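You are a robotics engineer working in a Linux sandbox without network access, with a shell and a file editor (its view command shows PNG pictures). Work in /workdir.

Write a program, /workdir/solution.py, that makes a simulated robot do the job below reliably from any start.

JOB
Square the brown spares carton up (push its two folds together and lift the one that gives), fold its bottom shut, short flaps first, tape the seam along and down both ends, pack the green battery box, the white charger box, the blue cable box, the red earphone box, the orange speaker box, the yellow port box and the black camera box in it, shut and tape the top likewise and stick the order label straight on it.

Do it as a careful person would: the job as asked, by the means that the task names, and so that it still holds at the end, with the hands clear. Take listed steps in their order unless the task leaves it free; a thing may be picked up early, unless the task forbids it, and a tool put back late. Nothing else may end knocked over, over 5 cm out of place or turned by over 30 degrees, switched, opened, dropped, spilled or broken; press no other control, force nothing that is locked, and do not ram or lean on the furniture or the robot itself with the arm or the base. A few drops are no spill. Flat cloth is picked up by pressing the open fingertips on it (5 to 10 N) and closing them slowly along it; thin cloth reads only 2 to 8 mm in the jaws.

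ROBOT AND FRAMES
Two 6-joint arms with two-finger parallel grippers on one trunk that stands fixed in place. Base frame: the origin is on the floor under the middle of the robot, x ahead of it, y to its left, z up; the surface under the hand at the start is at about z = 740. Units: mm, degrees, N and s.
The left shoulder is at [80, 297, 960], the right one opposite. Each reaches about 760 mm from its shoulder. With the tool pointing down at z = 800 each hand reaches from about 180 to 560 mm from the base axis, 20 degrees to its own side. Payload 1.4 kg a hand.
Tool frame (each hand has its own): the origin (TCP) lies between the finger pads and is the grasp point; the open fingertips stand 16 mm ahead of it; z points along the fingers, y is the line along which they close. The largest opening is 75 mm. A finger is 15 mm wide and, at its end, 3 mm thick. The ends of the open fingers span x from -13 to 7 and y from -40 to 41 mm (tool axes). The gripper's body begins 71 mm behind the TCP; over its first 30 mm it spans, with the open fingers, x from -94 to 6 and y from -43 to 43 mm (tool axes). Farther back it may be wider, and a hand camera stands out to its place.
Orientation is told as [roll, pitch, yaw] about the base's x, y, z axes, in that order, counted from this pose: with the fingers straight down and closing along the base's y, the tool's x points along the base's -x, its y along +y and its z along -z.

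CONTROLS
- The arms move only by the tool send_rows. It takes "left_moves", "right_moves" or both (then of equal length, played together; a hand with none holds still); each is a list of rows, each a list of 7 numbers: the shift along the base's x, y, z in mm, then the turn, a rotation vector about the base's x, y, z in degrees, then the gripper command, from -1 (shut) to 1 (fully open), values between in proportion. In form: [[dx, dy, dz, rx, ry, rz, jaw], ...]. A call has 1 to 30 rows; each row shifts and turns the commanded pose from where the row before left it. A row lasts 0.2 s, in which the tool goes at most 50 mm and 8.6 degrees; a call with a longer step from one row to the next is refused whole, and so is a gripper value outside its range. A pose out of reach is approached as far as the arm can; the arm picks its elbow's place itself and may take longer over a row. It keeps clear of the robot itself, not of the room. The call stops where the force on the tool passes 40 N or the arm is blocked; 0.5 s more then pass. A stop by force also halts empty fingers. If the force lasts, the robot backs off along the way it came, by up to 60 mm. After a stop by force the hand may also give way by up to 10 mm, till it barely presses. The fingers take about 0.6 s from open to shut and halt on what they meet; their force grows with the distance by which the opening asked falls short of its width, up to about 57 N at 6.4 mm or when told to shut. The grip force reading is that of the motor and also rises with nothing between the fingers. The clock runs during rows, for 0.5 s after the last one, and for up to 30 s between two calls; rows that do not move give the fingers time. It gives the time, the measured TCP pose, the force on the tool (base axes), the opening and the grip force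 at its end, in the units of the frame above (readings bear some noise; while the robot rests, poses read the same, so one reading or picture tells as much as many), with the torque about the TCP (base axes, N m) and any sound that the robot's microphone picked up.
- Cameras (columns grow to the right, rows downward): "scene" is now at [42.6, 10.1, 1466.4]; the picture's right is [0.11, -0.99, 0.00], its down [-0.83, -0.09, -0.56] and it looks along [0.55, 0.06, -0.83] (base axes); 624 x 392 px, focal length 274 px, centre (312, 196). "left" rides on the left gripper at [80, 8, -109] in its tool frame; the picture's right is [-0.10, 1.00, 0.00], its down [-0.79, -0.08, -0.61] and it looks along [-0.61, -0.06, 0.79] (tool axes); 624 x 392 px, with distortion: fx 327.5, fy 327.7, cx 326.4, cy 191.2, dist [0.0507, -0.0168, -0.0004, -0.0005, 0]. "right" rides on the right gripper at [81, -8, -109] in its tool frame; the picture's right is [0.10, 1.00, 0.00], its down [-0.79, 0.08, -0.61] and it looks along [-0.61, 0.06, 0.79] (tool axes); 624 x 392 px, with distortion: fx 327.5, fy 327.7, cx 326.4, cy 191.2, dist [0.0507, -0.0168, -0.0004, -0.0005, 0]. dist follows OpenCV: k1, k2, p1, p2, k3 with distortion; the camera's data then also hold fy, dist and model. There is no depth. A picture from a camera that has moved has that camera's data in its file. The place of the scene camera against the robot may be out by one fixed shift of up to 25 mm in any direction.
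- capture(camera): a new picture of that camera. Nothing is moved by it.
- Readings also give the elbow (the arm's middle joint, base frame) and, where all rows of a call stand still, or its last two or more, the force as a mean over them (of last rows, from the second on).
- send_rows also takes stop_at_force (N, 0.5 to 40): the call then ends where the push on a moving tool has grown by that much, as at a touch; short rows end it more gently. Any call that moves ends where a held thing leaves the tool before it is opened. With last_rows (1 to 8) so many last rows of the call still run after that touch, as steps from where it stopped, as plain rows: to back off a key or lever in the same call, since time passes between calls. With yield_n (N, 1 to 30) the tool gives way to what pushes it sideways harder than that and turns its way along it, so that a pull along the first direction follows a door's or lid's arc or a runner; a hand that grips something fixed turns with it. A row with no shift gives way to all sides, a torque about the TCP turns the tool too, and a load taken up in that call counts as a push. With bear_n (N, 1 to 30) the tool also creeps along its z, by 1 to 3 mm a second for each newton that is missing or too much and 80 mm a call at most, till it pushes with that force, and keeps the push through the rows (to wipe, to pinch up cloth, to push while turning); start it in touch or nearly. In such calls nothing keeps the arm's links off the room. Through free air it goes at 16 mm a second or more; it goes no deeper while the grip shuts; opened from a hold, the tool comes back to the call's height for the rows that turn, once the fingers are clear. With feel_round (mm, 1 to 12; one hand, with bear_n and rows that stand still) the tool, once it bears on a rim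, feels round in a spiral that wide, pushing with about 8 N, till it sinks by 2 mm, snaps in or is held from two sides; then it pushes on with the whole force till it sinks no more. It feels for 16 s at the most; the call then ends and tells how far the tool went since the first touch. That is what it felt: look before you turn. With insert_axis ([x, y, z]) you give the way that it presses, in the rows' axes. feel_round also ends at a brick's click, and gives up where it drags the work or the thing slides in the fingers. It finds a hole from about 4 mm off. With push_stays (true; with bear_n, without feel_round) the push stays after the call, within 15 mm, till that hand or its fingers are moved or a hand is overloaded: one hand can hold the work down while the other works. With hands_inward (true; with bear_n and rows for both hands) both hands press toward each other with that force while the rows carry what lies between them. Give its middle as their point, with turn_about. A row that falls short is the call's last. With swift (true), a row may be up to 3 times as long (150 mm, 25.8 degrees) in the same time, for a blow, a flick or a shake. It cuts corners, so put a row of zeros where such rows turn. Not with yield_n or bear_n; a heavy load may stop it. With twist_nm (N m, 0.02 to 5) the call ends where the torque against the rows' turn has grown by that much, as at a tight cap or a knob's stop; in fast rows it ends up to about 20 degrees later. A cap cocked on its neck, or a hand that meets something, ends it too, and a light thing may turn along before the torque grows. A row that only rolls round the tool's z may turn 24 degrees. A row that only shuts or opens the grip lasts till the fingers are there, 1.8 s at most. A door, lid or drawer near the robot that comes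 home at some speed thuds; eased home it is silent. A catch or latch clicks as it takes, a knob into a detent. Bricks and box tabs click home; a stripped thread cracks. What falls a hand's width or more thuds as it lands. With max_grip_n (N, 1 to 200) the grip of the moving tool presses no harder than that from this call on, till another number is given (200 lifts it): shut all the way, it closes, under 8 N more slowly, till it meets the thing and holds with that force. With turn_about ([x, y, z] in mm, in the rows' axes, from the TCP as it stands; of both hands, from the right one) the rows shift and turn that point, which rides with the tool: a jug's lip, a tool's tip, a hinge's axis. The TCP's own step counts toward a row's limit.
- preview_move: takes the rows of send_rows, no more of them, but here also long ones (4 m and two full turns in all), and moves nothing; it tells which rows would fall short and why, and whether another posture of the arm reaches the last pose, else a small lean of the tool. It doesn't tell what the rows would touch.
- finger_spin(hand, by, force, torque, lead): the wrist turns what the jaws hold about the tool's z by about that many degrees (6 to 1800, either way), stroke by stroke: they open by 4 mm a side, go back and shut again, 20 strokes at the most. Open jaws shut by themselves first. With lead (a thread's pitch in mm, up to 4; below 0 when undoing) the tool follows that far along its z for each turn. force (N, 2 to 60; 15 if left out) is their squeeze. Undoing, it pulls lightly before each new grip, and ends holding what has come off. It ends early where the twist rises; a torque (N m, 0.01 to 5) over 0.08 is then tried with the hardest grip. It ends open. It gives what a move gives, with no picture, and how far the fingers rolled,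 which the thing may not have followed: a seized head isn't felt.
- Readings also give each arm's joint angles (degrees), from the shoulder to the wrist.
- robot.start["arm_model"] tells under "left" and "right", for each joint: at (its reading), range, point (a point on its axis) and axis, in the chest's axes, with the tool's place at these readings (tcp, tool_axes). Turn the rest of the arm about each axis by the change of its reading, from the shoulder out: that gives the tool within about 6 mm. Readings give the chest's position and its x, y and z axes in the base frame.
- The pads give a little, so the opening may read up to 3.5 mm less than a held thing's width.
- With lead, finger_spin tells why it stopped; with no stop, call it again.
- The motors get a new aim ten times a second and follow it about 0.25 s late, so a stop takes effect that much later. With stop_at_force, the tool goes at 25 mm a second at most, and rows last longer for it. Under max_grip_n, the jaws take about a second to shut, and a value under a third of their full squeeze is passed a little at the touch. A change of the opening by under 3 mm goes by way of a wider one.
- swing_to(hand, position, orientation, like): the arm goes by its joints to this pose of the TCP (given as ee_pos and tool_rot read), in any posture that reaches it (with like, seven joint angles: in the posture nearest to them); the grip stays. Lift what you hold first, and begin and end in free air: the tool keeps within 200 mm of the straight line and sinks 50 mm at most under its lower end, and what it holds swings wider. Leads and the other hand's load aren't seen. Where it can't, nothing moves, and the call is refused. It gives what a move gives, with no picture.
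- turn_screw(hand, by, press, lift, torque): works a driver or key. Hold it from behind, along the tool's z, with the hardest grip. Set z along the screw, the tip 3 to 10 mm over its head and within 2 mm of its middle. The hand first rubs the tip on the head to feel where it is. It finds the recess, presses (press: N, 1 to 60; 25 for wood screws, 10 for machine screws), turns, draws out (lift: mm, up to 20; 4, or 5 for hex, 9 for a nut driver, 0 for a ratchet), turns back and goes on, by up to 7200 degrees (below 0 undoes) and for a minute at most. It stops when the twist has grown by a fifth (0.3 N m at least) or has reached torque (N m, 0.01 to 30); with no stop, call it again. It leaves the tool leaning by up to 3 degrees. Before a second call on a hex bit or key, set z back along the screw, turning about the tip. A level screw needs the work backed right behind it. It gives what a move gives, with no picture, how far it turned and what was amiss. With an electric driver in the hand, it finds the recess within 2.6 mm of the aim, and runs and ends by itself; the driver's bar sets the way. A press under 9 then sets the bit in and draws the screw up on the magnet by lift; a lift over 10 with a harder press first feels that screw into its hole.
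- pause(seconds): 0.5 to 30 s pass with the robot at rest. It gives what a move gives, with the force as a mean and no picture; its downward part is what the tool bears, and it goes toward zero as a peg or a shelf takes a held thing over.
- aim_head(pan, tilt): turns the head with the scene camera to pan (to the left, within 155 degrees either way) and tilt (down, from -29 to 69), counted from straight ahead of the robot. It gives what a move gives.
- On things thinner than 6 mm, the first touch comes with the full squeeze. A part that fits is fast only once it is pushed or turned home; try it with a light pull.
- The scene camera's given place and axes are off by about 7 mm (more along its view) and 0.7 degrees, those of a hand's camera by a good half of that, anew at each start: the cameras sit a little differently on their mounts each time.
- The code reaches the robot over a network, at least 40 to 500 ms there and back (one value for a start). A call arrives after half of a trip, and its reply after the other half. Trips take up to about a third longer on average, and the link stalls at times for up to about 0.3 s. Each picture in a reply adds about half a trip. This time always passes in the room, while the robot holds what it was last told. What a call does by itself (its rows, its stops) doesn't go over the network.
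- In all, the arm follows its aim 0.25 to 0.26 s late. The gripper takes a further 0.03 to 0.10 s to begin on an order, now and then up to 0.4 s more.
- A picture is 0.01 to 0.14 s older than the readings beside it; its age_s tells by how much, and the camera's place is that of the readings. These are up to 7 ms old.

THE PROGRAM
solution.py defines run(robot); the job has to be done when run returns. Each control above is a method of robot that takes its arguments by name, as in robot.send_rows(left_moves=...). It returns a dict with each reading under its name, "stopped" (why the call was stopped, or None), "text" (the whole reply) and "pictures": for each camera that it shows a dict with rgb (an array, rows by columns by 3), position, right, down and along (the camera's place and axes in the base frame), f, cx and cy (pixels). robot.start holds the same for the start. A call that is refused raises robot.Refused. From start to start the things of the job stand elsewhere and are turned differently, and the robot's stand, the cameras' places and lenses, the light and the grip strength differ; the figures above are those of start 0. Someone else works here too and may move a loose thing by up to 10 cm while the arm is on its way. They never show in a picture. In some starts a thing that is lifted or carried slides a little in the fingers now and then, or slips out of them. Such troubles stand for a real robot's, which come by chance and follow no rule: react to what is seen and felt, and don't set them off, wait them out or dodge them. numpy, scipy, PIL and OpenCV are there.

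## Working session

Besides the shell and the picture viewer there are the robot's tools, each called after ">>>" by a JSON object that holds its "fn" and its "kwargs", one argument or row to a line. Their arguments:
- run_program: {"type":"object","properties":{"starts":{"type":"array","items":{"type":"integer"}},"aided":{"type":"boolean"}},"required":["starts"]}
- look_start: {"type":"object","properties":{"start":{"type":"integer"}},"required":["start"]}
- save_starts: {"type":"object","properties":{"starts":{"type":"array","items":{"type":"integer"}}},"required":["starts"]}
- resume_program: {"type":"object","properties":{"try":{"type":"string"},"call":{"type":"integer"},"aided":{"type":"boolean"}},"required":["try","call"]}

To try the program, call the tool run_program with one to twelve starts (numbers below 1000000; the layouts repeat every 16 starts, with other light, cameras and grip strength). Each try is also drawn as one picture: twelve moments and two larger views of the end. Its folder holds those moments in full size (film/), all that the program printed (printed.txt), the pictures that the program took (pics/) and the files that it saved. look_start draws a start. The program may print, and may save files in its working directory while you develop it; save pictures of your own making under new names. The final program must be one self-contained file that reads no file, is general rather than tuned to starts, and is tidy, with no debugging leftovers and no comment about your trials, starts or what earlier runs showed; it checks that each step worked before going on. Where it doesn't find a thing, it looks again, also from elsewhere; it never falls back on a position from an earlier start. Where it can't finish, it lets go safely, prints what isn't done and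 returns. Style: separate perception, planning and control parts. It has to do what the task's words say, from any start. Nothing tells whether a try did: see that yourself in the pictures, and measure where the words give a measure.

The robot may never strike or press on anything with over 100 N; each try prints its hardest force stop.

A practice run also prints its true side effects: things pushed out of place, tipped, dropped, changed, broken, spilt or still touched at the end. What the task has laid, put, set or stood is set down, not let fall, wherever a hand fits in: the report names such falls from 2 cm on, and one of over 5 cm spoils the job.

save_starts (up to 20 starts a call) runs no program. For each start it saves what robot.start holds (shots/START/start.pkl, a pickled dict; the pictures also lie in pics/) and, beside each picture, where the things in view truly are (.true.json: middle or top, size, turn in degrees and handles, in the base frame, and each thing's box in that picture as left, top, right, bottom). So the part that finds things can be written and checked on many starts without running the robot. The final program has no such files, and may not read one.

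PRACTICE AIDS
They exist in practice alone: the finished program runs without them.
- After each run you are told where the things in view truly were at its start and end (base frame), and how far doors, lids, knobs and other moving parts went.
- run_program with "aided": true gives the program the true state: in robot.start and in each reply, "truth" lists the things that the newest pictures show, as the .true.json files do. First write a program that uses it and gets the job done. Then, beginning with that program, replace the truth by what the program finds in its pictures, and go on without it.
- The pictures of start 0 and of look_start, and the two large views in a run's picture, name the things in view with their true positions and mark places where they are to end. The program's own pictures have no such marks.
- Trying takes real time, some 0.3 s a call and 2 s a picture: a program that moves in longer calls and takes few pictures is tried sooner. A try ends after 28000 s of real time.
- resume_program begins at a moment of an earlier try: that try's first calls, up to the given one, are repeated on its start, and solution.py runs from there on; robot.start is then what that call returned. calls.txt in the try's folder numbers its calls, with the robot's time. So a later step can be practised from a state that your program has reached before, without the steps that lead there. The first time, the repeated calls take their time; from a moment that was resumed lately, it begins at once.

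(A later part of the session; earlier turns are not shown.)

>>> {"fn": "run_program", "kwargs": {
  "starts": [39,46,37,34,36,44],
  "aided": true
}}

```text
start 39: the program ran to its end; ended at 218 s after 141 calls; force stops 0; side effects: none; picture: runs/063_start39/film.png
truly, at the start (base frame, mm): brown spares carton middle [523.0, -87.0, 742.0], turned -100.0 degrees; green battery box middle [547.0, 227.0, 749.0], turned 51.0 degrees; brown spares carton inside top [479.0, -79.0, 828.0], turned -100.0 degrees; white charger box middle [379.0, 130.0, 757.0], turned 167.0 degrees; blue cable box middle [722.0, -102.0, 752.0], turned 53.0 degrees; red earphone box middle [421.0, 231.0, 754.0], turned -140.0 degrees; orange speaker box middle [678.0, 191.0, 753.0], turned 149.0 degrees; yellow port box middle [480.0, -414.0, 750.0], turned -116.0 degrees; black camera box middle [743.0, 35.0, 751.0], turned 151.0 degrees; order label middle [779.0, -458.0, 815.0], turned -147.0 degrees; brown spares carton back bottom flap middle [400.0, -237.0, 752.0], turned to 0.0 degrees (shut 90.0, open 0.0); brown spares carton back wall middle [492.0, -254.0, 752.0], turned to 178.0 degrees (shut 90.0, open 0.0); brown spares carton front bottom flap middle [431.0, -70.0, 742.0], turned to 0.0 degrees (shut 90.0, open 0.0); brown spares carton left bottom flap middle [441.0, -36.0, 749.0], turned to 0.0 degrees (shut 90.0, open 0.0); brown spares carton left wall middle [529.0, -52.0, 749.0], turned to 2.0 degrees (shut 90.0, open 0.0); brown spares carton back top flap middle [585.0, -271.0, 752.0], turned to 0.0 degrees (shut 90.0, open 0.0)
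truly, at the end (base frame, mm): brown spares carton middle [529.0, -48.0, 742.0], turned -102.0 degrees; green battery box middle [547.0, 227.0, 749.0], turned 51.0 degrees; brown spares carton inside top [485.0, -38.0, 828.0], turned -102.0 degrees; white charger box middle [379.0, 130.0, 757.0], turned 167.0 degrees; blue cable box middle [722.0, -102.0, 752.0], turned 53.0 degrees; red earphone box middle [421.0, 231.0, 754.0], turned -140.0 degrees; orange speaker box middle [678.0, 191.0, 753.0], turned 149.0 degrees; yellow port box middle [378.0, -596.0, 750.0], turned -98.0 degrees; black camera box middle [743.0, 35.0, 751.0], turned 151.0 degrees; order label middle [779.0, -458.0, 815.0], turned -147.0 degrees; brown spares carton back bottom flap middle [402.0, -194.0, 751.0], turned to 0.1 degrees (shut 90.0, open 0.0); brown spares carton back wall middle [493.0, -214.0, 752.0], turned to 178.0 degrees (shut 90.0, open 0.0)
truly, parts that move: brown spares carton back bottom flap turns from 90 (shut) to 0 (open) degrees: 0 at the start, 0 to 0.1 on the way, 0.1 at the end; brown spares carton back wall turns from 90 (shut) to 0 (open) degrees: 178 at the start, 167.8 to 178 on the way, 178 at the end; brown spares carton front bottom flap turns from 90 (shut) to 0 (open) degrees: 0 at the start, 0 to 0 on the way, 0 at the end; brown spares carton left bottom flap turns from 90 (shut) to 0 (open) degrees: 0 at the start, 0 to 0.1 on the way, 0.1 at the end; brown spares carton left wall turns from 90 (shut) to 0 (open) degrees: 2 at the start, 2 to 12.2 on the way, 2 at the end; brown spares carton back top flap turns from 90 (shut) to 0 (open) degrees: 0 at the start, 0 to 0.1 on the way, 0.1 at the end; brown spares carton left top flap turns from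 90 (shut) to 0 (open) degrees: 0 at the start, 0 to 0.1 on the way, 0.1 at the end; brown spares carton front top flap turns from 90 (shut) to 0 (open) degrees: 0 at the start, 0 to 0 on the way, 0 at the end
#81 140s SQ h8.0 off 2.4 z 3.3 2.9 f 24 -> 12.2 miss 11 strain 162
#106 170s !! stopped in row 3 (left hand): the arm was blocked (hand on something outside); the commanded pose is now the measured one
#113 186s SQ h3.5 off 2.7 z 0.6 0.6 stopped in row 3 (left hand): the arm wa
#137 212s SQ h6.0 off 2.9 z 1.1 3.1 f 20 -> 10.9 miss 11 strain 132
#141 217s end real 177 cpu 5

start 46: the program ran to its end; ended at 231 s after 131 calls; force stops 2, the hardest at 40 N; side effects: none; picture: runs/063_start46/film.png
truly, at the start (base frame, mm): brown spares carton middle [384.0, 27.0, 742.0], turned -89.0 degrees; green battery box middle [382.0, 243.0, 749.0], turned -172.0 degrees; brown spares carton inside top [339.0, 26.0, 828.0], turned -89.0 degrees; white charger box middle [529.0, 246.0, 757.0], turned -84.0 degrees; blue cable box middle [591.0, 34.0, 752.0], turned 92.0 degrees; red earphone box middle [274.0, 233.0, 754.0], turned -178.0 degrees; orange speaker box middle [591.0, 138.0, 753.0], turned 133.0 degrees; yellow port box middle [309.0, -320.0, 750.0], turned -91.0 degrees; black camera box middle [527.0, 343.0, 751.0], turned 163.0 degrees; order label middle [663.0, -357.0, 815.0], turned -122.0 degrees; brown spares carton back bottom flap middle [294.0, -145.0, 752.0], turned to 0.0 degrees (shut 90.0, open 0.0); brown spares carton front bottom flap middle [290.0, 25.0, 742.0], turned to 0.0 degrees (shut 90.0, open 0.0); brown spares carton left bottom flap middle [293.0, 60.0, 749.0], turned to 0.0 degrees (shut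 90.0, open 0.0); brown spares carton back wall middle [387.0, -143.0, 752.0], turned to 178.0 degrees (shut 90.0, open 0.0); brown spares carton left wall middle [383.0, 62.0, 749.0], turned to 2.0 degrees (shut 90.0, open 0.0); brown spares carton left top flap middle [473.0, 64.0, 749.0], turned to 0.0 degrees (shut 90.0, open 0.0)
truly, at the end (base frame, mm): brown spares carton middle [381.0, 58.0, 742.0], turned -91.0 degrees; green battery box middle [412.0, 343.0, 749.0], turned -82.0 degrees; brown spares carton inside top [336.0, 58.0, 828.0], turned -91.0 degrees; white charger box middle [529.0, 246.0, 757.0], turned -84.0 degrees; blue cable box middle [288.0, 383.0, 752.0], turned 145.0 degrees; red earphone box middle [274.0, 233.0, 754.0], turned -178.0 degrees; orange speaker box middle [591.0, 138.0, 753.0], turned 133.0 degrees; yellow port box middle [411.0, -492.0, 750.0], turned 151.0 degrees; black camera box middle [527.0, 343.0, 751.0], turned 163.0 degrees; order label middle [663.0, -357.0, 815.0], turned -122.0 degrees; red tape gun middle [399.0, -358.0, 769.0], turned 5.0 degrees; brown spares carton right bottom flap middle [289.0, -147.0, 745.0], turned to -0.0 degrees (shut 90.0, open 0.0); brown spares carton back bottom flap middle [286.0, -111.0, 752.0], turned to 0.0 degrees (shut 90.0, open 0.0); brown spares carton back wall middle [379.0, -112.0, 752.0], turned to 178.0 degrees (shut 90.0, open 0.0); brown spares carton left bottom flap middle [291.0, 93.0, 749.0], turned to 0.0 degrees (shut 90.0, open 0.0); brown spares carton left wall middle [381.0, 93.0, 749.0], turned to 2.0 degrees (shut 90.0, open 0.0)
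truly, parts that move: brown spares carton back bottom flap turns from 90 (shut) to 0 (open) degrees: 0 at the start, 0 to 0 on the way, 0 at the end; brown spares carton front bottom flap turns from 90 (shut) to 0 (open) degrees: 0 at the start, 0 to 0.2 on the way, 0.2 at the end; brown spares carton left bottom flap turns from 90 (shut) to 0 (open) degrees: 0 at the start, 0 to 0 on the way, 0 at the end; brown spares carton back wall turns from 90 (shut) to 0 (open) degrees: 178 at the start, 168.4 to 178 on the way, 178 at the end; brown spares carton left wall turns from 90 (shut) to 0 (open) degrees: 2 at the start, 2 to 11.6 on the way, 2 at the end; brown spares carton left top flap turns from 90 (shut) to 0 (open) degrees: 0 at the start, 0 to 0 on the way, 0 at the end; brown spares carton back top flap turns from 90 (shut) to 0 (open) degrees: 0 at the start, 0 to 0 on the way, 0 at the end; brown spares carton front top flap turns from 90 (shut) to 0 (open) degrees: 0 at the start, 0 to 0 on the way, 0 at the end
#87 166s !! stopped in row 4 (right hand): the force on the tool passed its limit at 40 N (the readings are from after the stop); the commanded pose is now the measured one
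#94 181s SQ h3.5 stopped in row 4 (right hand): the force
#114 204s SQ h6.0 off 1.6 z 3.6 6.5 f 16 -> 11.6 miss 7 strain 70
#121 216s !! stopped in row 4 (right hand): the force on the tool passed its limit at 40 N (the readings are from after the stop); the commanded pose is now the measured one
#128 231s SQ h8.0 stopped in row 4 (right hand): the force
#131 231s end real 160 cpu 5

start 37: the program ran to its end; ended at 219 s after 135 calls; force stops 1, the hardest at 40 N; side effects: none; picture: runs/063_start37/film.png
truly, at the start (base frame, mm): brown spares carton middle [387.0, 41.0, 742.0], turned -94.0 degrees; green battery box middle [399.0, 232.0, 749.0], turned -110.0 degrees; brown spares carton inside top [343.0, 44.0, 828.0], turned -94.0 degrees; white charger box middle [295.0, 263.0, 757.0], turned -118.0 degrees; blue cable box middle [578.0, 71.0, 752.0], turned -40.0 degrees; red earphone box middle [258.0, 353.0, 754.0], turned -9.0 degrees; orange speaker box middle [505.0, 296.0, 753.0], turned 159.0 degrees; yellow port box middle [297.0, -343.0, 750.0], turned -65.0 degrees; black camera box middle [492.0, 211.0, 751.0], turned 162.0 degrees; order label middle [642.0, -343.0, 815.0], turned -136.0 degrees; brown spares carton back bottom flap middle [281.0, -122.0, 752.0], turned to 0.0 degrees (shut 90.0, open 0.0); brown spares carton back wall middle [374.0, -129.0, 752.0], turned to 178.0 degrees (shut 90.0, open 0.0); brown spares carton front bottom flap middle [294.0, 48.0, 742.0], turned to 0.0 degrees (shut 90.0, open 0.0); brown spares carton left bottom flap middle [300.0, 83.0, 749.0], turned to 0.0 degrees (shut 90.0, open 0.0); brown spares carton left wall middle [390.0, 76.0, 749.0], turned to 2.0 degrees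 (shut 90.0, open 0.0); brown spares carton back top flap middle [468.0, -136.0, 752.0], turned to 0.0 degrees (shut 90.0, open 0.0)
truly, at the end (base frame, mm): brown spares carton middle [386.0, 62.0, 742.0], turned -95.0 degrees; green battery box middle [373.0, 320.0, 749.0], turned -121.0 degrees; brown spares carton inside top [342.0, 66.0, 828.0], turned -95.0 degrees; white charger box middle [295.0, 263.0, 757.0], turned -118.0 degrees; blue cable box middle [572.0, -249.0, 752.0], turned -85.0 degrees; red earphone box middle [258.0, 353.0, 754.0], turned -9.0 degrees; orange speaker box middle [505.0, 296.0, 753.0], turned 159.0 degrees; yellow port box middle [438.0, -491.0, 750.0], turned 150.0 degrees; black camera box middle [492.0, 211.0, 751.0], turned 162.0 degrees; order label middle [642.0, -343.0, 815.0], turned -136.0 degrees; red tape gun middle [399.0, -358.0, 769.0], turned 5.0 degrees; brown spares carton right bottom flap middle [280.0, -135.0, 745.0], turned to -0.0 degrees (shut 90.0, open 0.0); brown spares carton back bottom flap middle [279.0, -100.0, 752.0], turned to 0.0 degrees (shut 90.0, open 0.0); brown spares carton left bottom flap middle [300.0, 104.0, 749.0], turned to 0.0 degrees (shut 90.0, open 0.0); brown spares carton back wall middle [372.0, -107.0, 752.0], turned to 178.0 degrees (shut 90.0, open 0.0); brown spares carton left wall middle [389.0, 97.0, 749.0], turned to 2.0 degrees (shut 90.0, open 0.0)
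truly, parts that move: brown spares carton back bottom flap turns from 90 (shut) to 0 (open) degrees: 0 at the start, 0 to 0 on the way, 0 at the end; brown spares carton back wall turns from 90 (shut) to 0 (open) degrees: 178 at the start, 169.1 to 178 on the way, 178 at the end; brown spares carton front bottom flap turns from 90 (shut) to 0 (open) degrees: 0 at the start, 0 to 0 on the way, 0 at the end; brown spares carton left bottom flap turns from 90 (shut) to 0 (open) degrees: 0 at the start, 0 to 0 on the way, 0 at the end; brown spares carton left wall turns from 90 (shut) to 0 (open) degrees: 2 at the start, 2 to 10.9 on the way, 2 at the end; brown spares carton back top flap turns from 90 (shut) to 0 (open) degrees: 0 at the start, 0 to 0 on the way, 0 at the end; brown spares carton left top flap turns from 90 (shut) to 0 (open) degrees: 0 at the start, 0 to 0 on the way, 0 at the end; brown spares carton front top flap turns from 90 (shut) to 0 (open) degrees: 0 at the start, 0 to 0 on the way, 0 at the end
#54 108s failed the left hand has missed its grasp
#99 167s SQ h3.5 off 1.0 z 3.2 5.0 f 20 -> 10.5 miss 5 strain 89
#106 179s !! stopped in row 4 (right hand): the force on the tool passed its limit at 40 N (the readings are from after the stop); the commanded pose is now the measured one
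#113 194s SQ h6.0 stopped in row 4 (right hand): the force
#131 214s SQ h8.0 off 0.4 z 8.2 10.9 f 14 -> 10.9 miss 7 strain 60
#135 218s end real 159 cpu 5

start 34: the program ran to its end; ended at 189 s after 103 calls; force stops 0; side effects: none; picture: runs/063_start34/film.png
truly, at the start (base frame, mm): brown spares carton middle [448.0, 99.0, 742.0], turned -99.0 degrees; green battery box middle [677.0, -11.0, 749.0], turned 13.0 degrees; brown spares carton inside top [404.0, 106.0, 828.0], turned -99.0 degrees; white charger box middle [407.0, 331.0, 757.0], turned -91.0 degrees; blue cable box middle [658.0, 340.0, 752.0], turned 179.0 degrees; red earphone box middle [370.0, 406.0, 754.0], turned 90.0 degrees; orange speaker box middle [528.0, 292.0, 753.0], turned 143.0 degrees; yellow port box middle [375.0, -242.0, 750.0], turned -109.0 degrees; black camera box middle [571.0, 376.0, 751.0], turned -139.0 degrees; order label middle [737.0, -326.0, 815.0], turned -131.0 degrees; brown spares carton back bottom flap middle [329.0, -55.0, 752.0], turned to 0.0 degrees (shut 90.0, open 0.0); brown spares carton back wall middle [422.0, -69.0, 752.0], turned to 178.0 degrees (shut 90.0, open 0.0); brown spares carton front bottom flap middle [355.0, 113.0, 742.0], turned to 0.0 degrees (shut 90.0, open 0.0); brown spares carton left bottom flap middle [364.0, 148.0, 749.0], turned to 0.0 degrees (shut 90.0, open 0.0); brown spares carton left wall middle [453.0, 134.0, 749.0], turned to 2.0 degrees (shut 90.0, open 0.0); brown spares carton back top flap middle [515.0, -83.0, 752.0], turned to 0.0 degrees (shut 90.0, open 0.0)
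truly, at the end (base frame, mm): green battery box middle [677.0, -11.0, 749.0], turned 13.0 degrees; brown spares carton inside top [392.0, 67.0, 828.0], turned -95.0 degrees; white charger box middle [407.0, 331.0, 757.0], turned -91.0 degrees; blue cable box middle [658.0, 340.0, 752.0], turned 179.0 degrees; red earphone box middle [370.0, 406.0, 754.0], turned 90.0 degrees; orange speaker box middle [528.0, 292.0, 753.0], turned 143.0 degrees; yellow port box middle [339.0, -442.0, 750.0], turned -117.0 degrees; black camera box middle [571.0, 376.0, 751.0], turned -139.0 degrees; order label middle [737.0, -326.0, 815.0], turned -131.0 degrees; brown spares carton right bottom flap middle [330.0, -133.0, 745.0], turned to 0.0 degrees (shut 90.0, open 0.0); brown spares carton back bottom flap middle [329.0, -98.0, 752.0], turned to 0.0 degrees (shut 90.0, open 0.0); brown spares carton left bottom flap middle [350.0, 106.0, 749.0], turned to 0.0 degrees (shut 90.0, open 0.0); red tape gun middle [499.0, -308.0, 769.0], turned 5.0 degrees; brown spares carton back wall middle [422.0, -106.0, 752.0], turned to 178.0 degrees (shut 90.0, open 0.0); brown spares carton front bottom flap middle [343.0, 72.0, 742.0], turned to 0.0 degrees (shut 90.0, open 0.0); brown spares carton left wall middle [440.0, 99.0, 749.0], turned to 2.0 degrees (shut 90.0, open 0.0)
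truly, parts that move: brown spares carton back bottom flap turns from 90 (shut) to 0 (open) degrees: 0 at the start, 0 to 0 on the way, 0 at the end; brown spares carton back wall turns from 90 (shut) to 0 (open) degrees: 178 at the start, 170.6 to 178 on the way, 178 at the end; brown spares carton front bottom flap turns from 90 (shut) to 0 (open) degrees: 0 at the start, 0 to 0 on the way, 0 at the end; brown spares carton left bottom flap turns from 90 (shut) to 0 (open) degrees: 0 at the start, 0 to 0 on the way, 0 at the end; brown spares carton left wall turns from 90 (shut) to 0 (open) degrees: 2 at the start, 2 to 9.4 on the way, 2 at the end; brown spares carton back top flap turns from 90 (shut) to 0 (open) degrees: 0 at the start, 0 to 0 on the way, 0 at the end; brown spares carton left top flap turns from 90 (shut) to 0 (open) degrees: 0 at the start, 0 to 0 on the way, 0 at the end; brown spares carton front top flap turns from 90 (shut) to 0 (open) degrees: 0 at the start, 0 to 0 on the way, 0 at the end
#63 126s SQ h3.5 off 1.1 z 1.2 5.8 f 14 -> 8.6 miss 4 strain 85
#82 155s SQ h6.0 off 0.9 z 1.9 8.8 f 14 -> 9.4 miss 4 strain 86
#99 183s SQ h8.0 off 1.4 z 5.1 11.1 f 12 -> 2.0 miss 61 strain 76
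#103 188s end real 140 cpu 5

start 36: the program ran to its end; ended at 238 s after 121 calls; force stops 1, the hardest at 40 N; side effects: none; picture: runs/063_start36/film.png
truly, at the start (base frame, mm): brown spares carton middle [420.0, -19.0, 742.0], turned -111.0 degrees; green battery box middle [414.0, 179.0, 749.0], turned -13.0 degrees; brown spares carton inside top [378.0, -3.0, 828.0], turned -111.0 degrees; white charger box middle [275.0, 161.0, 757.0], turned 94.0 degrees; blue cable box middle [539.0, 227.0, 752.0], turned 122.0 degrees; red earphone box middle [274.0, 308.0, 754.0], turned -176.0 degrees; orange speaker box middle [556.0, 314.0, 753.0], turned 78.0 degrees; yellow port box middle [325.0, -331.0, 750.0], turned -60.0 degrees; black camera box middle [428.0, 282.0, 751.0], turned 16.0 degrees; order label middle [635.0, -394.0, 815.0], turned -132.0 degrees; brown spares carton back bottom flap middle [272.0, -145.0, 752.0], turned to 0.0 degrees (shut 90.0, open 0.0); brown spares carton back wall middle [360.0, -178.0, 752.0], turned to 178.0 degrees (shut 90.0, open 0.0); brown spares carton front bottom flap middle [332.0, 14.0, 742.0], turned to 0.0 degrees (shut 90.0, open 0.0); brown spares carton left bottom flap middle [348.0, 46.0, 749.0], turned to 0.0 degrees (shut 90.0, open 0.0); brown spares carton left wall middle [432.0, 14.0, 749.0], turned to 2.0 degrees (shut 90.0, open 0.0); brown spares carton back top flap middle [448.0, -211.0, 752.0], turned to 0.0 degrees (shut 90.0, open 0.0)
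truly, at the end (base frame, mm): brown spares carton middle [393.0, -48.0, 742.0], turned -104.0 degrees; green battery box middle [383.0, 188.0, 749.0], turned -144.0 degrees; brown spares carton inside top [350.0, -37.0, 828.0], turned -104.0 degrees; white charger box middle [275.0, 161.0, 757.0], turned 94.0 degrees; blue cable box middle [539.0, 227.0, 752.0], turned 122.0 degrees; red earphone box middle [274.0, 308.0, 754.0], turned -176.0 degrees; orange speaker box middle [556.0, 314.0, 753.0], turned 78.0 degrees; yellow port box middle [424.0, -542.0, 750.0], turned -124.0 degrees; black camera box middle [428.0, 282.0, 751.0], turned 16.0 degrees; order label middle [635.0, -394.0, 815.0], turned -132.0 degrees; brown spares carton back bottom flap middle [262.0, -190.0, 752.0], turned to 0.0 degrees (shut 90.0, open 0.0); brown spares carton back wall middle [353.0, -213.0, 752.0], turned to 178.0 degrees (shut 90.0, open 0.0); red tape gun middle [397.0, -435.0, 769.0], turned -11.0 degrees; brown spares carton back top flap middle [444.0, -235.0, 752.0], turned to 0.1 degrees (shut 90.0, open 0.0)
truly, parts that move: brown spares carton back bottom flap turns from 90 (shut) to 0 (open) degrees: 0 at the start, 0 to 0 on the way, 0 at the end; brown spares carton back wall turns from 90 (shut) to 0 (open) degrees: 178 at the start, 167.4 to 178 on the way, 178 at the end; brown spares carton front bottom flap turns from 90 (shut) to 0 (open) degrees: 0 at the start, 0 to 0.1 on the way, 0.1 at the end; brown spares carton left bottom flap turns from 90 (shut) to 0 (open) degrees: 0 at the start, 0 to 0 on the way, 0 at the end; brown spares carton left wall turns from 90 (shut) to 0 (open) degrees: 2 at the start, 2 to 12.6 on the way, 2 at the end;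 brown spares carton back top flap turns from 90 (shut) to 0 (open) degrees: 0 at the start, 0 to 0.1 on the way, 0.1 at the end; brown spares carton left top flap turns from 90 (shut) to 0 (open) degrees: 0 at the start, 0 to 0 on the way, 0 at the end; brown spares carton front top flap turns from 90 (shut) to 0 (open) degrees: 0 at the start, 0 to 0.1 on the way, 0.1 at the end
#79 166s SQ h8.0 off 0.9 z 10.6 19.0 f 16 -> 2.0 miss 67 strain 102
#104 204s SQ h3.5 off 0.7 z 1.5 3.1 f 20 -> 12.6 miss 3 strain 114
#111 218s !! stopped in row 4 (right hand): the force on the tool passed its limit at 40 N (the readings are from after the stop); the commanded pose is now the measured one
#118 236s SQ h6.0 stopped in row 4 (right hand): the force
#121 236s end real 172 cpu 5

start 44: the program ran to its end; ended at 279 s after 177 calls; force stops 0; side effects: none; picture: runs/063_start44/film.png
truly, at the start (base frame, mm): brown spares carton middle [411.0, -13.0, 742.0], turned -88.0 degrees; green battery box middle [467.0, 193.0, 749.0], turned -117.0 degrees; brown spares carton inside top [367.0, -15.0, 828.0], turned -88.0 degrees; white charger box middle [581.0, 145.0, 757.0], turned 12.0 degrees; blue cable box middle [591.0, 327.0, 752.0], turned -174.0 degrees; red earphone box middle [292.0, 251.0, 754.0], turned -63.0 degrees; orange speaker box middle [272.0, 159.0, 753.0], turned -174.0 degrees; yellow port box middle [288.0, -342.0, 750.0], turned -72.0 degrees; black camera box middle [381.0, 210.0, 751.0], turned -159.0 degrees; order label middle [641.0, -430.0, 815.0], turned -135.0 degrees; brown spares carton front bottom flap middle [318.0, -16.0, 742.0], turned to 0.0 degrees (shut 90.0, open 0.0); brown spares carton back bottom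 flap middle [324.0, -186.0, 752.0], turned to 0.0 degrees (shut 90.0, open 0.0); brown spares carton left bottom flap middle [320.0, 19.0, 749.0], turned to 0.0 degrees (shut 90.0, open 0.0); brown spares carton back wall middle [418.0, -183.0, 752.0], turned to 178.0 degrees (shut 90.0, open 0.0); brown spares carton left wall middle [410.0, 22.0, 749.0], turned to 2.0 degrees (shut 90.0, open 0.0); brown spares carton front top flap middle [505.0, -9.0, 742.0], turned to 0.0 degrees (shut 90.0, open 0.0)
truly, at the end (base frame, mm): brown spares carton middle [406.0, 11.0, 742.0], turned -89.0 degrees; green battery box middle [475.0, 226.0, 749.0], turned -99.0 degrees; brown spares carton inside top [361.0, 10.0, 828.0], turned -89.0 degrees; white charger box middle [581.0, 202.0, 757.0], turned 11.0 degrees; blue cable box middle [591.0, 327.0, 752.0], turned -174.0 degrees; red earphone box middle [292.0, 251.0, 754.0], turned -63.0 degrees; orange speaker box middle [469.0, 313.0, 753.0], turned -87.0 degrees; yellow port box middle [308.0, -568.0, 750.0], turned -156.0 degrees; black camera box middle [381.0, 315.0, 751.0], turned -86.0 degrees; order label middle [641.0, -430.0, 815.0], turned -135.0 degrees; brown spares carton back bottom flap middle [315.0, -160.0, 752.0], turned to 0.0 degrees (shut 90.0, open 0.0); red tape gun middle [399.0, -408.0, 769.0], turned 5.0 degrees; brown spares carton back wall middle [408.0, -159.0, 752.0], turned to 178.0 degrees (shut 90.0, open 0.0); brown spares carton left bottom flap middle [316.0, 45.0, 749.0], turned to 0.0 degrees (shut 90.0, open 0.0); brown spares carton back top flap middle [502.0, -158.0, 752.0], turned to 0.0 degrees (shut 90.0, open 0.0); brown spares carton left wall middle [405.0, 46.0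, 749.0], turned to 2.0 degrees (shut 90.0, open 0.0)
truly, parts that move: brown spares carton front bottom flap turns from 90 (shut) to 0 (open) degrees: 0 at the start, 0 to 0.1 on the way, 0.1 at the end; brown spares carton back bottom flap turns from 90 (shut) to 0 (open) degrees: 0 at the start, 0 to 0 on the way, 0 at the end; brown spares carton left bottom flap turns from 90 (shut) to 0 (open) degrees: 0 at the start, 0 to 0 on the way, 0 at the end; brown spares carton back wall turns from 90 (shut) to 0 (open) degrees: 178 at the start, 168.6 to 178 on the way, 178 at the end; brown spares carton left wall turns from 90 (shut) to 0 (open) degrees: 2 at the start, 2 to 11.4 on the way, 2 at the end; brown spares carton front top flap turns from 90 (shut) to 0 (open) degrees: 0 at the start, 0 to 0 on the way, 0 at the end; brown spares carton back top flap turns from 90 (shut) to 0 (open) degrees: 0 at the start, 0 to 0 on the way, 0 at the end; brown spares carton left top flap turns from 90 (shut) to 0 (open) degrees: 0 at the start, 0 to 0 on the way, 0 at the end
#133 222s SQ h3.5 off 2.0 z 0.5 2.1 f 20 -> 11.4 miss 5 strain 103
#154 248s SQ h6.0 off 2.4 z 3.1 5.2 f 16 -> 11.0 miss 8 strain 81
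#173 274s SQ h8.0 off 2.3 z 5.0 9.0 f 14 -> 2.0 miss 65 strain 70
#177 278s end real 208 cpu 6
```

```bash
cd /workdir && grep -H "SQ\|squaring" runs/063_*/trace.txt | sed 's/runs.063_start//; s/.trace.txt//' | cut -c1-200; OMP_NUM_THREADS=1 timeout 550 python3 fake.py 0:16 'WARN|failed' 2>&1 | head -30
```

```text
34:#63 126s SQ h3.5 off 1.1 z 1.2 5.8 f 14 -> 8.6 miss 4 strain 85
34:#82 155s SQ h6.0 off 0.9 z 1.9 8.8 f 14 -> 9.4 miss 4 strain 86
34:#99 183s SQ h8.0 off 1.4 z 5.1 11.1 f 12 -> 2.0 miss 61 strain 76
36:#79 166s SQ h8.0 off 0.9 z 10.6 19.0 f 16 -> 2.0 miss 67 strain 102
36:#104 204s SQ h3.5 off 0.7 z 1.5 3.1 f 20 -> 12.6 miss 3 strain 114
36:#118 236s SQ h6.0 stopped in row 4 (right hand): the force
37:#99 167s SQ h3.5 off 1.0 z 3.2 5.0 f 20 -> 10.5 miss 5 strain 89
37:#113 194s SQ h6.0 stopped in row 4 (right hand): the force
37:#131 214s SQ h8.0 off 0.4 z 8.2 10.9 f 14 -> 10.9 miss 7 strain 60
39:#81 140s SQ h8.0 off 2.4 z 3.3 2.9 f 24 -> 12.2 miss 11 strain 162
39:#113 186s SQ h3.5 off 2.7 z 0.6 0.6 stopped in row 3 (left hand): the arm wa
39:#137 212s SQ h6.0 off 2.9 z 1.1 3.1 f 20 -> 10.9 miss 11 strain 132
44:#133 222s SQ h3.5 off 2.0 z 0.5 2.1 f 20 -> 11.4 miss 5 strain 103
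44:#154 248s SQ h6.0 off 2.4 z 3.1 5.2 f 16 -> 11.0 miss 8 strain 81
44:#173 274s SQ h8.0 off 2.3 z 5.0 9.0 f 14 -> 2.0 miss 65 strain 70
46:#94 181s SQ h3.5 stopped in row 4 (right hand): the force
46:#114 204s SQ h6.0 off 1.6 z 3.6 6.5 f 16 -> 11.6 miss 7 strain 70
46:#128 231s SQ h8.0 stopped in row 4 (right hand): the force
3(3) 3:Stopped, as the hands have no room at the carton's folds. 
7(7) 20:WARN arms 5 | 20:WARN arms 5 | 20:WARN arms 5
11(11) 3:Stopped, as the hands have no room at the carton's folds. 
15(15) 3:Stopped, as the hands have no room at the carton's folds. 
```

```bash
cd /workdir && cat rt.py | head -30; sed -n 84,89p runs/063_start46/calls.txt | cut -c1-200; sed -n 118,122p runs/063_start46/calls.txt | cut -c1-200;  sed -n 100,110p runs/063_start46/calls.txt | cut -c1-200; for c in 85 86 87; do OMP_NUM_THREADS=1 timeout 60 python3 rt.py 63_46 right $c | head -14; done
```

```text
# rt.py RUN hand call : joint angles along the commanded rows of a call ; call 0 = list large errors
import sys; from off import *
h=sys.argv[2]; N=int(sys.argv[3]); kin=Kinematics(h); P=None
rd=lambda r:Pose(r[h+'_ee_pos'],from_rpy(*r[h+'_tool_rot']))
for n,fn,kw,r in load(sys.argv[1],False):
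    if P is None and r and h+'_ee_pos' in r: P=rd(r)
    if fn=='swing_to' and kw['hand']==h: P=Pose(kw['position'],from_rpy(*kw['orientation']))
    if fn!='send_rows': continue
    for k,row in enumerate(kw.get(h+'_moves',[])):
        P=Pose(P.p+row[:3],from_rotvec(row[3:6])@P.R)
        if n==N and k%6==5: print(k+1,P.p.round(),kin.inverse(P).round())
    q=np.delete(r[h+'_joint angles'],2)
    if n==N or N==0 and (q[3]<15 or P.p[2]>1300): print(n,'cmd',P.p.round(),kin.inverse(P).round(),'at',q.round(),np.round(P.gap(rd(r))),r['stopped'])
    if r['stopped'] or h+' hand out of reach' in r['text']: P=rd(r)
84 159.6 s capture
85 164.1 s send_rows
86 165.6 s send_rows
87 166.8 s send_rows
88 167.6 s send_rows
89 169.3 s send_rows
118 209.1 s capture
119 213.6 s send_rows
120 215.1 s send_rows
121 216.5 s send_rows
122 217.3 s send_rows
100 189.3 s send_rows
101 190.5 s send_rows
102 192.5 s send_rows
103 194.1 s send_rows
104 195.4 s send_rows
105 195.5 s capture
106 196.8 s send_rows
107 196.9 s capture
108 198.1 s send_rows
109 198.2 s capture
110 199.5 s send_rows
6 [ 350. -287.  989.] [ -3. -20. 124.  45.  67. -62.]
12 [ 365. -256.  865.] [  1.  -3. 139.  13.  71. -19.]
18 [ 354. -238.  816.] [  2.   5. 146.  -2.  73.   2.]
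85 cmd [ 354. -238.  816.] [  2.   5. 146.  -2.  73.   2.] at [  2.   4. 146.  -1.  72.   1.] [9. 1.] None
86 cmd [ 353. -238.  767.] [  2.  17. 150. -18.  73.   2.] at [  2.  16. 149. -16.  72.   1.] [4. 1.] None
87 cmd [ 343. -239.  745.] [  2.  22. 151. -22.  73.   2.] at [  2.  18. 149. -19.  72.   1.] [21.  2.] stopped in row 4 (right hand): the force on the tool passed its limit at 40 N (the readings are from after the stop); the commanded pose is now the measured one
```

```bash
cd /workdir && cat p/b_robot.py | sed -n 1,190p; cat dev.py
```

```text
# ======================================================================================================
# Models of the robot
# ======================================================================================================

TIP = vec(-3, 0, 16)
EYE = vec(80, 0, -109)
FINGER_BALLS = 56
OPEN = 75.0
GUARD = np.array([(x, y, -80, 22) for x in (-88, 0) for y in (-43, 43)], float)  # kept clear of its body by the robot itself
LASH = vec(0.14, 0.02, 0.02, 0.05, 0.2, 0.1)


def finger_corners(jaw, side):
    inner = side * jaw / 2
    outer, root = inner + side * 3, inner + side * 25
    return np.array([(5, inner, 16), (5, outer, 16), (-11, inner, 16), (-11, outer, 16), (7, root, -50),
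                     (-30, root, -50), (7, root, -70), (-50, root, -70), (-90, inner, -70), (7, inner, -70)], float)


@lru_cache(maxsize=None)
def hand_balls(jaw):
    """Balls that outline a hand with its camera, in its tool frame.  The first FINGER_BALLS outline the fingers."""
    fingers = []
    body = [((-44, 0, -110, 29), (-44, 0, -166, 31), 3), ((20, 0, -95, 8), (80, 0, -118, 20), 4),
            ((-84, -18, -100, 13), (-84, 18, -100, 13), 3)]
    for side in (-1, 1):
        c = np.c_[finger_corners(jaw, side), np.zeros(10)]
        fingers += [(c[1], c[4], 8), (c[3], c[5], 8), (c[2], c[8], 12)]
        body += [((-91, side * 34, -80, 10), (1, side * 34, -80, 10), 7), (c[6], c[7], 5)]
    return np.vstack([np.linspace(*row) for row in fingers + body])


def slack(q, lead):
    """How far the links lag behind their motors, by play and by weight; lead tells which way each joint last moved."""
    pitch = q[1] + q[2] + q[3] - 180
    return LASH * lead + vec(0, 0, 0, 0.5 * sin(pitch), 0.2 * cos(pitch) * sin(q[4] - 90), 0)


class Errors:
    """How an arm and its camera truly lie against what the readings tell.

    The values are the joints' offsets (6), a shift of the whole arm (3) and the camera's slip on its mount (6).
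    """

    SPREAD = vec(0.7, 0.4, 0.4, 2.5, 2.5, 2.5, 6, 6, 1, 4, 4, 5, 0.3, 0.3, 0.3)

    def __init__(self, values=np.zeros(15)):
        self.offset, self.shift = values[:6], values[6:9]
        self.slip = Pose(values[9:12], from_rotvec(values[12:]))


class Kinematics:
    """The six joints of one arm, with their angles as the motors count them."""

    LOW = vec(-148, -88, 2, -88, 2, -118)
    HIGH = vec(173, 118, 175, 88, 178, 118)
    UPPER, FORE, FORE_BEND, WRIST = 264.0, math.hypot(245, 60), atan2(60, 245), 74.0
    TCP = vec(44.0, 0.0, 166.3)
    ALONG_LINKS = np.vstack([np.linspace((1, 0, 0, 0), (0, 1, 0, 0), 7), np.linspace((0, 0, 1, 0), (0, 0, 0, 1), 3)])

    def __init__(self, hand, errors=Errors()):
        self.side, self.offset = SIDE[hand], errors.offset
        self.base = vec(60.0, 300.0 * self.side, 960.0) + errors.shift

    def chain(self, q):
        """A point on each joint's axis, these axes, and the tool pose."""
        q = q + self.offset
        turn = rot_z(-self.side * q[0])
        shoulder = self.base + turn[:, 0] * 20
        elbow = shoulder + turn @ rot_y(q[1])[:, 2] * self.UPPER
        wrist = elbow + turn @ rot_y(q[1] + q[2] - self.FORE_BEND)[:, 2] * self.FORE
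        pitched = turn @ rot_y(q[1] + q[2] + q[3] - 180)
        knuckle = wrist - pitched[:, 2] * self.WRIST
        R = pitched @ rot_x(self.side * (q[4] - 90)) @ rot_z(self.side * q[5]) @ TOOL_DOWN
        points = [self.base, shoulder, elbow, wrist, knuckle, knuckle]
        axes = [-self.side * UP, *[turn[:, 1]] * 3, self.side * pitched[:, 0], -self.side * R[:, 2]]
        return np.array(points), np.array(axes), Pose(knuckle + R @ self.TCP, R)

    def forward(self, q):
        return self.chain(q)[2]

    def inverse(self, pose):
        """The joint angles for a tool pose.  For one that is a little too far, the arm is stretched; beyond that, None."""
        knuckle = pose.p - pose.R @ self.TCP - self.base
        heading = atan2(knuckle[1], knuckle[0])
        M = rot_z(-heading) @ pose.R @ TOOL_DOWN
        pitch = atan2(M[0, 2], M[2, 2])
        swing = atan2(-M[1, 2], math.hypot(M[0, 2], M[2, 2]))
        out = math.hypot(knuckle[0], knuckle[1]) - 20 + self.WRIST * sin(pitch)
        up = knuckle[2] + self.WRIST * cos(pitch)
        bend = (out ** 2 + up ** 2 - self.UPPER ** 2 - self.FORE ** 2) / (2 * self.UPPER * self.FORE)
        if not -1 < bend < 1.09:
            return None
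        bend = math.degrees(math.acos(min(bend, cos(6))))
        shoulder = atan2(out, up) - atan2(self.FORE * sin(bend), self.UPPER + self.FORE * cos(bend))
        elbow = bend + self.FORE_BEND
        return vec(-self.side * heading, shoulder, elbow, wrap(pitch + 180 - shoulder - elbow),
                   90 + self.side * swing, self.side * atan2(M[1, 0], M[1, 1])) - self.offset

    def margin(self, q):
        """How many degrees the joints have left, or how many mm the arm's reach."""
        if q is None:
            return -90.0
        return min((q - self.LOW).min(), (self.HIGH - q).min(), (self.UPPER + self.FORE) * (1 - cos((q[2] - self.FORE_BEND) / 2)) - 1)

    def balls(self, q, jaw):
        """Balls that outline the hand, the forearm and the wrist."""
        points, axes, tool = self.chain(q)
        elbow, wrist, knuckle = points[2:5]
        ends = np.array([(*elbow, 40), (*wrist, 40), (*wrist, 30), (*(knuckle + 60 * self.side * axes[4]), 30)])
        return np.vstack([carried(tool, hand_balls(round(jaw))), self.ALONG_LINKS @ ends])

    def parts(self, q, jaw):
        """Convex bodies that take in all of the arm that may hide something from a camera."""
        points, axes, tool = self.chain(q)
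        shoulder, elbow, wrist, knuckle = points[1:5]
        links = ((shoulder, elbow, 45), (elbow, wrist, 45), (wrist, knuckle + 60 * self.side * axes[4], 32))
        hand = (((-100, 12), (-46, 46), (-112, -70)), ((-76, -12), (-32, 32), (-198, -90)), ((0, 108), (-32, 32), (-145, -85)))
        return ([tool(finger_corners(jaw + 4, side) * (1.1, 1, 1) - (0, 2 * side, 0)) for side in (-1, 1)]
                + [span(tool, *ranges).corners for ranges in hand] + [np.vstack([a + CUBE * r, b + CUBE * r]) for a, b, r in links])


class Load:
    """What a hand holds, in its tool frame."""

    def __init__(self, weight=0.0, centre=TIP, blocks=()):
        self.weight, self.centre, self.blocks = weight, centre, blocks
        self.balls = np.vstack([np.zeros((0, 4))] + [block.balls for block in blocks])


class Aim:
    """Where a hand is to be, how far open, and with what force it is to push at which point of its tool frame."""

    def __init__(self, pose, jaw=0.0, push=(0, 0, 0), at=TIP):
        self.pose, self.jaw, self.push, self.at = pose, jaw, np.array(push, float), at

    def toward(self, other, share):
        blend = [a + share * (b - a) for a, b in ((self.jaw, other.jaw), (self.push, other.push), (self.at, other.at))]
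        return Aim(self.pose.toward(other.pose, share), *blend)

    def shifted(self, by):
        return Aim(self.pose.shifted(by), self.jaw, at=self.at)

    def opened(self, jaw):
        return Aim(self.pose, jaw, self.push, self.at)

    def pushing(self, push):
        return Aim(self.pose, self.jaw, push, self.at)


def touch(point, R, push=(0, 0, 0), jaw=0.0, finger=0):
    """The aim with axes R that has the middle between the fingertips, or one of them (-1 or 1), at a point."""
    at = TIP + (0, finger * jaw / 2, 0)
    return Aim(Pose(point - R @ at, R), jaw, push, at)


class ArmModel:
    """An arm as it truly is, with its soft joints and what it holds."""

    STIFFNESS = vec(80, 80, 80, 10, 10, 10)
    FLEX = vec(0, 0, 0, 1, 1, 1)

    def __init__(self, hand):
        self.hand, self.errors, self.kin, self.load = hand, Errors(), Kinematics(hand), Load()

    def levers(self, q, at):
        """The torque (N m) on each joint for a newton along each axis at a point of the tool."""
        points, axes, tool = self.kin.chain(q)
        return np.cross(axes, tool(at) - points) / 1000

    def burden(self, q):
        return self.levers(q, self.load.centre) @ UP * self.load.weight

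    def give(self, q, aim):
        """By how many degrees the joints give way to an aim's push and the load."""
        if not self.load.weight and not aim.push.any():
            return np.zeros(6)
        torque = self.levers(q, aim.at) @ aim.push + self.burden(q)
        return np.degrees(torque / self.STIFFNESS) + self.FLEX * torque

    def balls(self, q, jaw):
        return np.vstack([self.kin.balls(q, jaw), carried(self.kin.forward(q), self.load.balls)])

    def outline(self, aim, load=Load()):
        """The balls of the arm and a load at an aim; for one out of reach, those of the hand alone."""
        q = self.kin.inverse(aim.pose)
        arm = carried(aim.pose, hand_balls(round(aim.jaw))) if q is None else self.kin.balls(q, aim.jaw)
        return np.vstack([arm, carried(aim.pose, load.balls)])



# ---------------------------------------------------------------- dev only
import pickle, traceback, signal, time, os
np.set_printoptions(precision=1,suppress=True,linewidth=200)
class Watchdog(BaseException): pass
class Enough(BaseException): pass
D={'t0':time.time(),'gauge':np.zeros(3),'T':{},'n':globals().get('N0',0),'job':None,'f':None,'out':None,'time':0}
def _dog():
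    def bite(*a): raise Watchdog('cpu')
    try: signal.signal(signal.SIGPROF,bite); signal.setitimer(signal.ITIMER_PROF,90,5)
    except ValueError: pass
    if time.time()-D['t0']>LIMIT: raise Watchdog('real time')
def freeze(o):
    if isinstance(o,dict): return {k:freeze(v) for k,v in o.items() if k not in('robot','planner')}
    if isinstance(o,(list,tuple)): return type(o)(freeze(v) for v in o)
    if type(o).__name__ in globals() and hasattr(o,'__dict__'): return {'__c':type(o).__name__,'__d':freeze(o.__dict__)}
    return o
def thaw(o):
    if isinstance(o,dict):
        if '__c' in o: x=object.__new__(globals()[o['__c']]); x.__dict__.update(thaw(o['__d'])); return x
        return {k:thaw(v) for k,v in o.items()}
    if isinstance(o,(list,tuple)): return type(o)(thaw(v) for v in o)
    return o
def revive(state,robot):
    job=thaw(state); job.rig.robot=robot; job.arms=job.rig.arms; job.planner=Planner(job.world,job.arms); return job
def _put(name,kw,r):
    if D['f']: pickle.dump((D['n'],name,kw,r),D['f']); D['f'].flush()
KNOWN=('time_s','left_','right_','chest','head pan','left joints','right joints','stops so far')
class Logged:
    def __init__(s,robot): s._r=robot; s.start=robot.start; s.Refused=robot.Refused; s._log('start',{},robot.start)
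    def _log(s,name,kw,r):
        d=dict(r); d['pictures']={c:dict(p,rgb=cv2.imencode('.png',p['rgb'])[1]) for c,p in r.get('pictures',{}).items()}; _put(name,kw,d)
        D['time']=r.get('time_s',D['time'])
        if name not in('capture','start'):
            D['T']={}; extra=[l for l in r['text'].split('\n') if not l.startswith(KNOWN)]
            if extra: say('!!',' | '.join(extra)[:260],loud=any('heard: rip' not in e and 'heard: snap' not in e for e in extra))
        else:
            for t in r.get('truth') or []: D['T'][t['name'].replace('brown spares ','')]=t
    def __getattr__(s,name):
        fn=getattr(s._r,name)
        def call(**kw):
            D['n']+=1; _dog(); r=fn(**kw); s._log(name,kw,r); return r
        return call
def say(*a,loud=False):
    line='#%d %ds '%(D['n'],D['time'])+' '.join(a)
    if D['out']: D['out'].write(line+'\n'); D['out'].flush()
    if loud or not D['out']: print(line)
def true_carton(T):
    P=[];N=[]
    for n,t in T.items():
        w=n.split()
        if w[0]!='carton' or n in('carton inside','carton leaflet'): continue
        if len(w)==1: N.append(('front',0)); P.append(t['centre'])
        elif w[2]=='wall': N.append((w[1],0)); P.append(t['centre'])
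        else: N.append((w[1],(1 if w[2]=='top' else -1)*(50.5 if w[1] in('front','back') else 47))); P.append(t['pivot'])
    if len(P)<3: return None
    a=np.mean([180-T[n]['now'] if 'back' in n else T[n]['now'] for n in ('carton back wall','carton left wall','carton right wall') if n in T] or [90])
    e=vec(-cos(a),sin(a),0); m=vec(sin(a),cos(a),0)
    W={'front':-85*e-[0,1.75,0],'back':85*e+[0,1.75,0],'left':[120,0,0]+1.75*m,'right':[-120,0,0]-1.75*m}
    M=np.array([W[w]+[0,0,z] for w,z in N]); P=np.array(P,float)
    R=Rotation.align_vectors(P-P.mean(0),M-M.mean(0))[0].as_matrix()
    c=Carton(Pose(P.mean(0)-R@M.mean(0),R),a)
    c.named=' '.join(''.join(w[0] for w in n.split()[1:3])+'%.0f'%t['now'] for n,t in sorted(T.items(),key=lambda e:e[0].split()[::-1]) if n.endswith('flap') and abs(t['now'])>2.5)
    return c
def _err(P,name,per,dy):
    t=[t for n,t in D['T'].items() if n.startswith(name[0]) and n.endswith(name[1])]
    return '(e%d,%d,%d/%d)'%(*np.round(P.p-D['gauge']-t[0]['centre']),round(wrap(P.yaw-t[0]['yaw']-dy,per)))+('TILT%d'%t[0]['tilt'] if t[0].get('tilt',0)>4 else '') if t else '(?)'
def fmt(o,tag=''):
    if isinstance(o,str):
        if o in HANDS and tag not in('choose','route','slide') and D['job']: a=D['job'].arms[o]; return '%s(miss%s F%s w%.1f)'%(o[0].upper(),fmt(a.miss),a.push(),a.width)
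        return o
    if isinstance(o,Box): return o.name[:3]+'%d,%d'%tuple(o.pose.p[:2])+_err(o.pose,(o.name,' box'),180,90)
    if isinstance(o,Carton):
        t=true_carton(D['T']); s='%s h%d Z%s a%d f%s'%(fmt(o.pose.p),o.lid.yaw,fmt(o.pose.R[:,2]),o.corner,fmt(o.flaps[o.upper]))
        return s+(' TRUE e%s r%s a%d %s'%(fmt(o.pose.p-D['gauge']-t.pose.p),fmt(to_rotvec(o.pose.R@t.pose.R.T)),t.corner,t.named) if t else '')
    if isinstance(o,Pose): return '%s/%d'%(fmt(o.p),o.yaw)+(_err(o,('red','gun'),360,0) if tag=='gun' else _err(o,('order','label'),180,90) if tag=='label' else '')
    if isinstance(o,Calibration):
        g,tb,_,E=o.unpack(o.x); t=true_carton(D['T'])
        if t: D['gauge']=(Carton.lying(g,2.2).pose.p-t.pose.p)*[1,1,0]
        return 'gauge%s table%s '%(fmt(D['gauge']),fmt(tb.p))+' '.join('%s%s'%(E[h].offset,fmt(E[h].shift)) for h in HANDS)
    if isinstance(o,np.ndarray): return '['+','.join('%d'%round(v) for v in o.ravel())+']'
    if isinstance(o,(list,tuple)): return '('+' '.join(fmt(v,tag) for v in o)+')'
    if isinstance(o,(float,np.floating)): return '%.2f'%o if abs(o)<2 else '%.0f'%o
    return str(o)
def trace(tag,*a):
    if tag=='step':
        job,i,name=a; D['job']=job
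        if i<FIRST or i in SKIP: return True
        _put('state',{'step':i,'job':freeze(job),'gauge':D['gauge']},{})
        if i>LAST: raise Enough()
        say('== %d'%i,name,'(real %d cpu %d)'%(time.time()-D['t0'],time.process_time())); return False
    if tag=='stroke':
        lid=a[0]; A=D['job'].arms
        say(tag,a[1],*['%s%s F%s'%(h[0],fmt(lid.inv()(A[h].pose(A[h].aim.at))),lid.R.T@A[h].push()) for h in HANDS[::-1]]); tag=a[1]
    else: say(tag,*[fmt(o,tag) for o in a],loud=tag in('failed',))
    if tag in SNAP and D['job']:
        for c in SNAP[tag]: D['job'].look(c)
        t=true_carton(D['T'])
        if t: say('   snap %s h%d Z%s a%d %s'%(fmt(t.pose.p+D['gauge']),t.lid.yaw,fmt(t.pose.R[:,2]*57),t.corner,t.named))
_look=Worker.look
def look(self,name):
    c=_look(self,name); _put('camera',{'name':name,'pose':freeze(c.pose),'tint':c.tint,'free':cv2.imencode('.png',np.uint8(c.free))[1]},{}); return c
Worker.look=look
def run(robot):
    D['f']=open('log.pkl','wb'); D['out']=open('trace.txt','w'); D['t0']=time.time(); _dog(); robot=Logged(robot)
    if 'STATE' in globals(): S=pickle.loads(STATE); job=revive(S['job'],robot); D['gauge']=S['gauge']
    else: job=Job(robot)
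    try: job.run()
    except Enough:
        try:
            if 'after' in globals(): after(job)
        except Exception as e: say(repr(e),loud=True)
    except BaseException: say(traceback.format_exc()[-900:],loud=True)
    say('end real %d cpu %d'%(time.time()-D['t0'],time.process_time()),loud=True)
```

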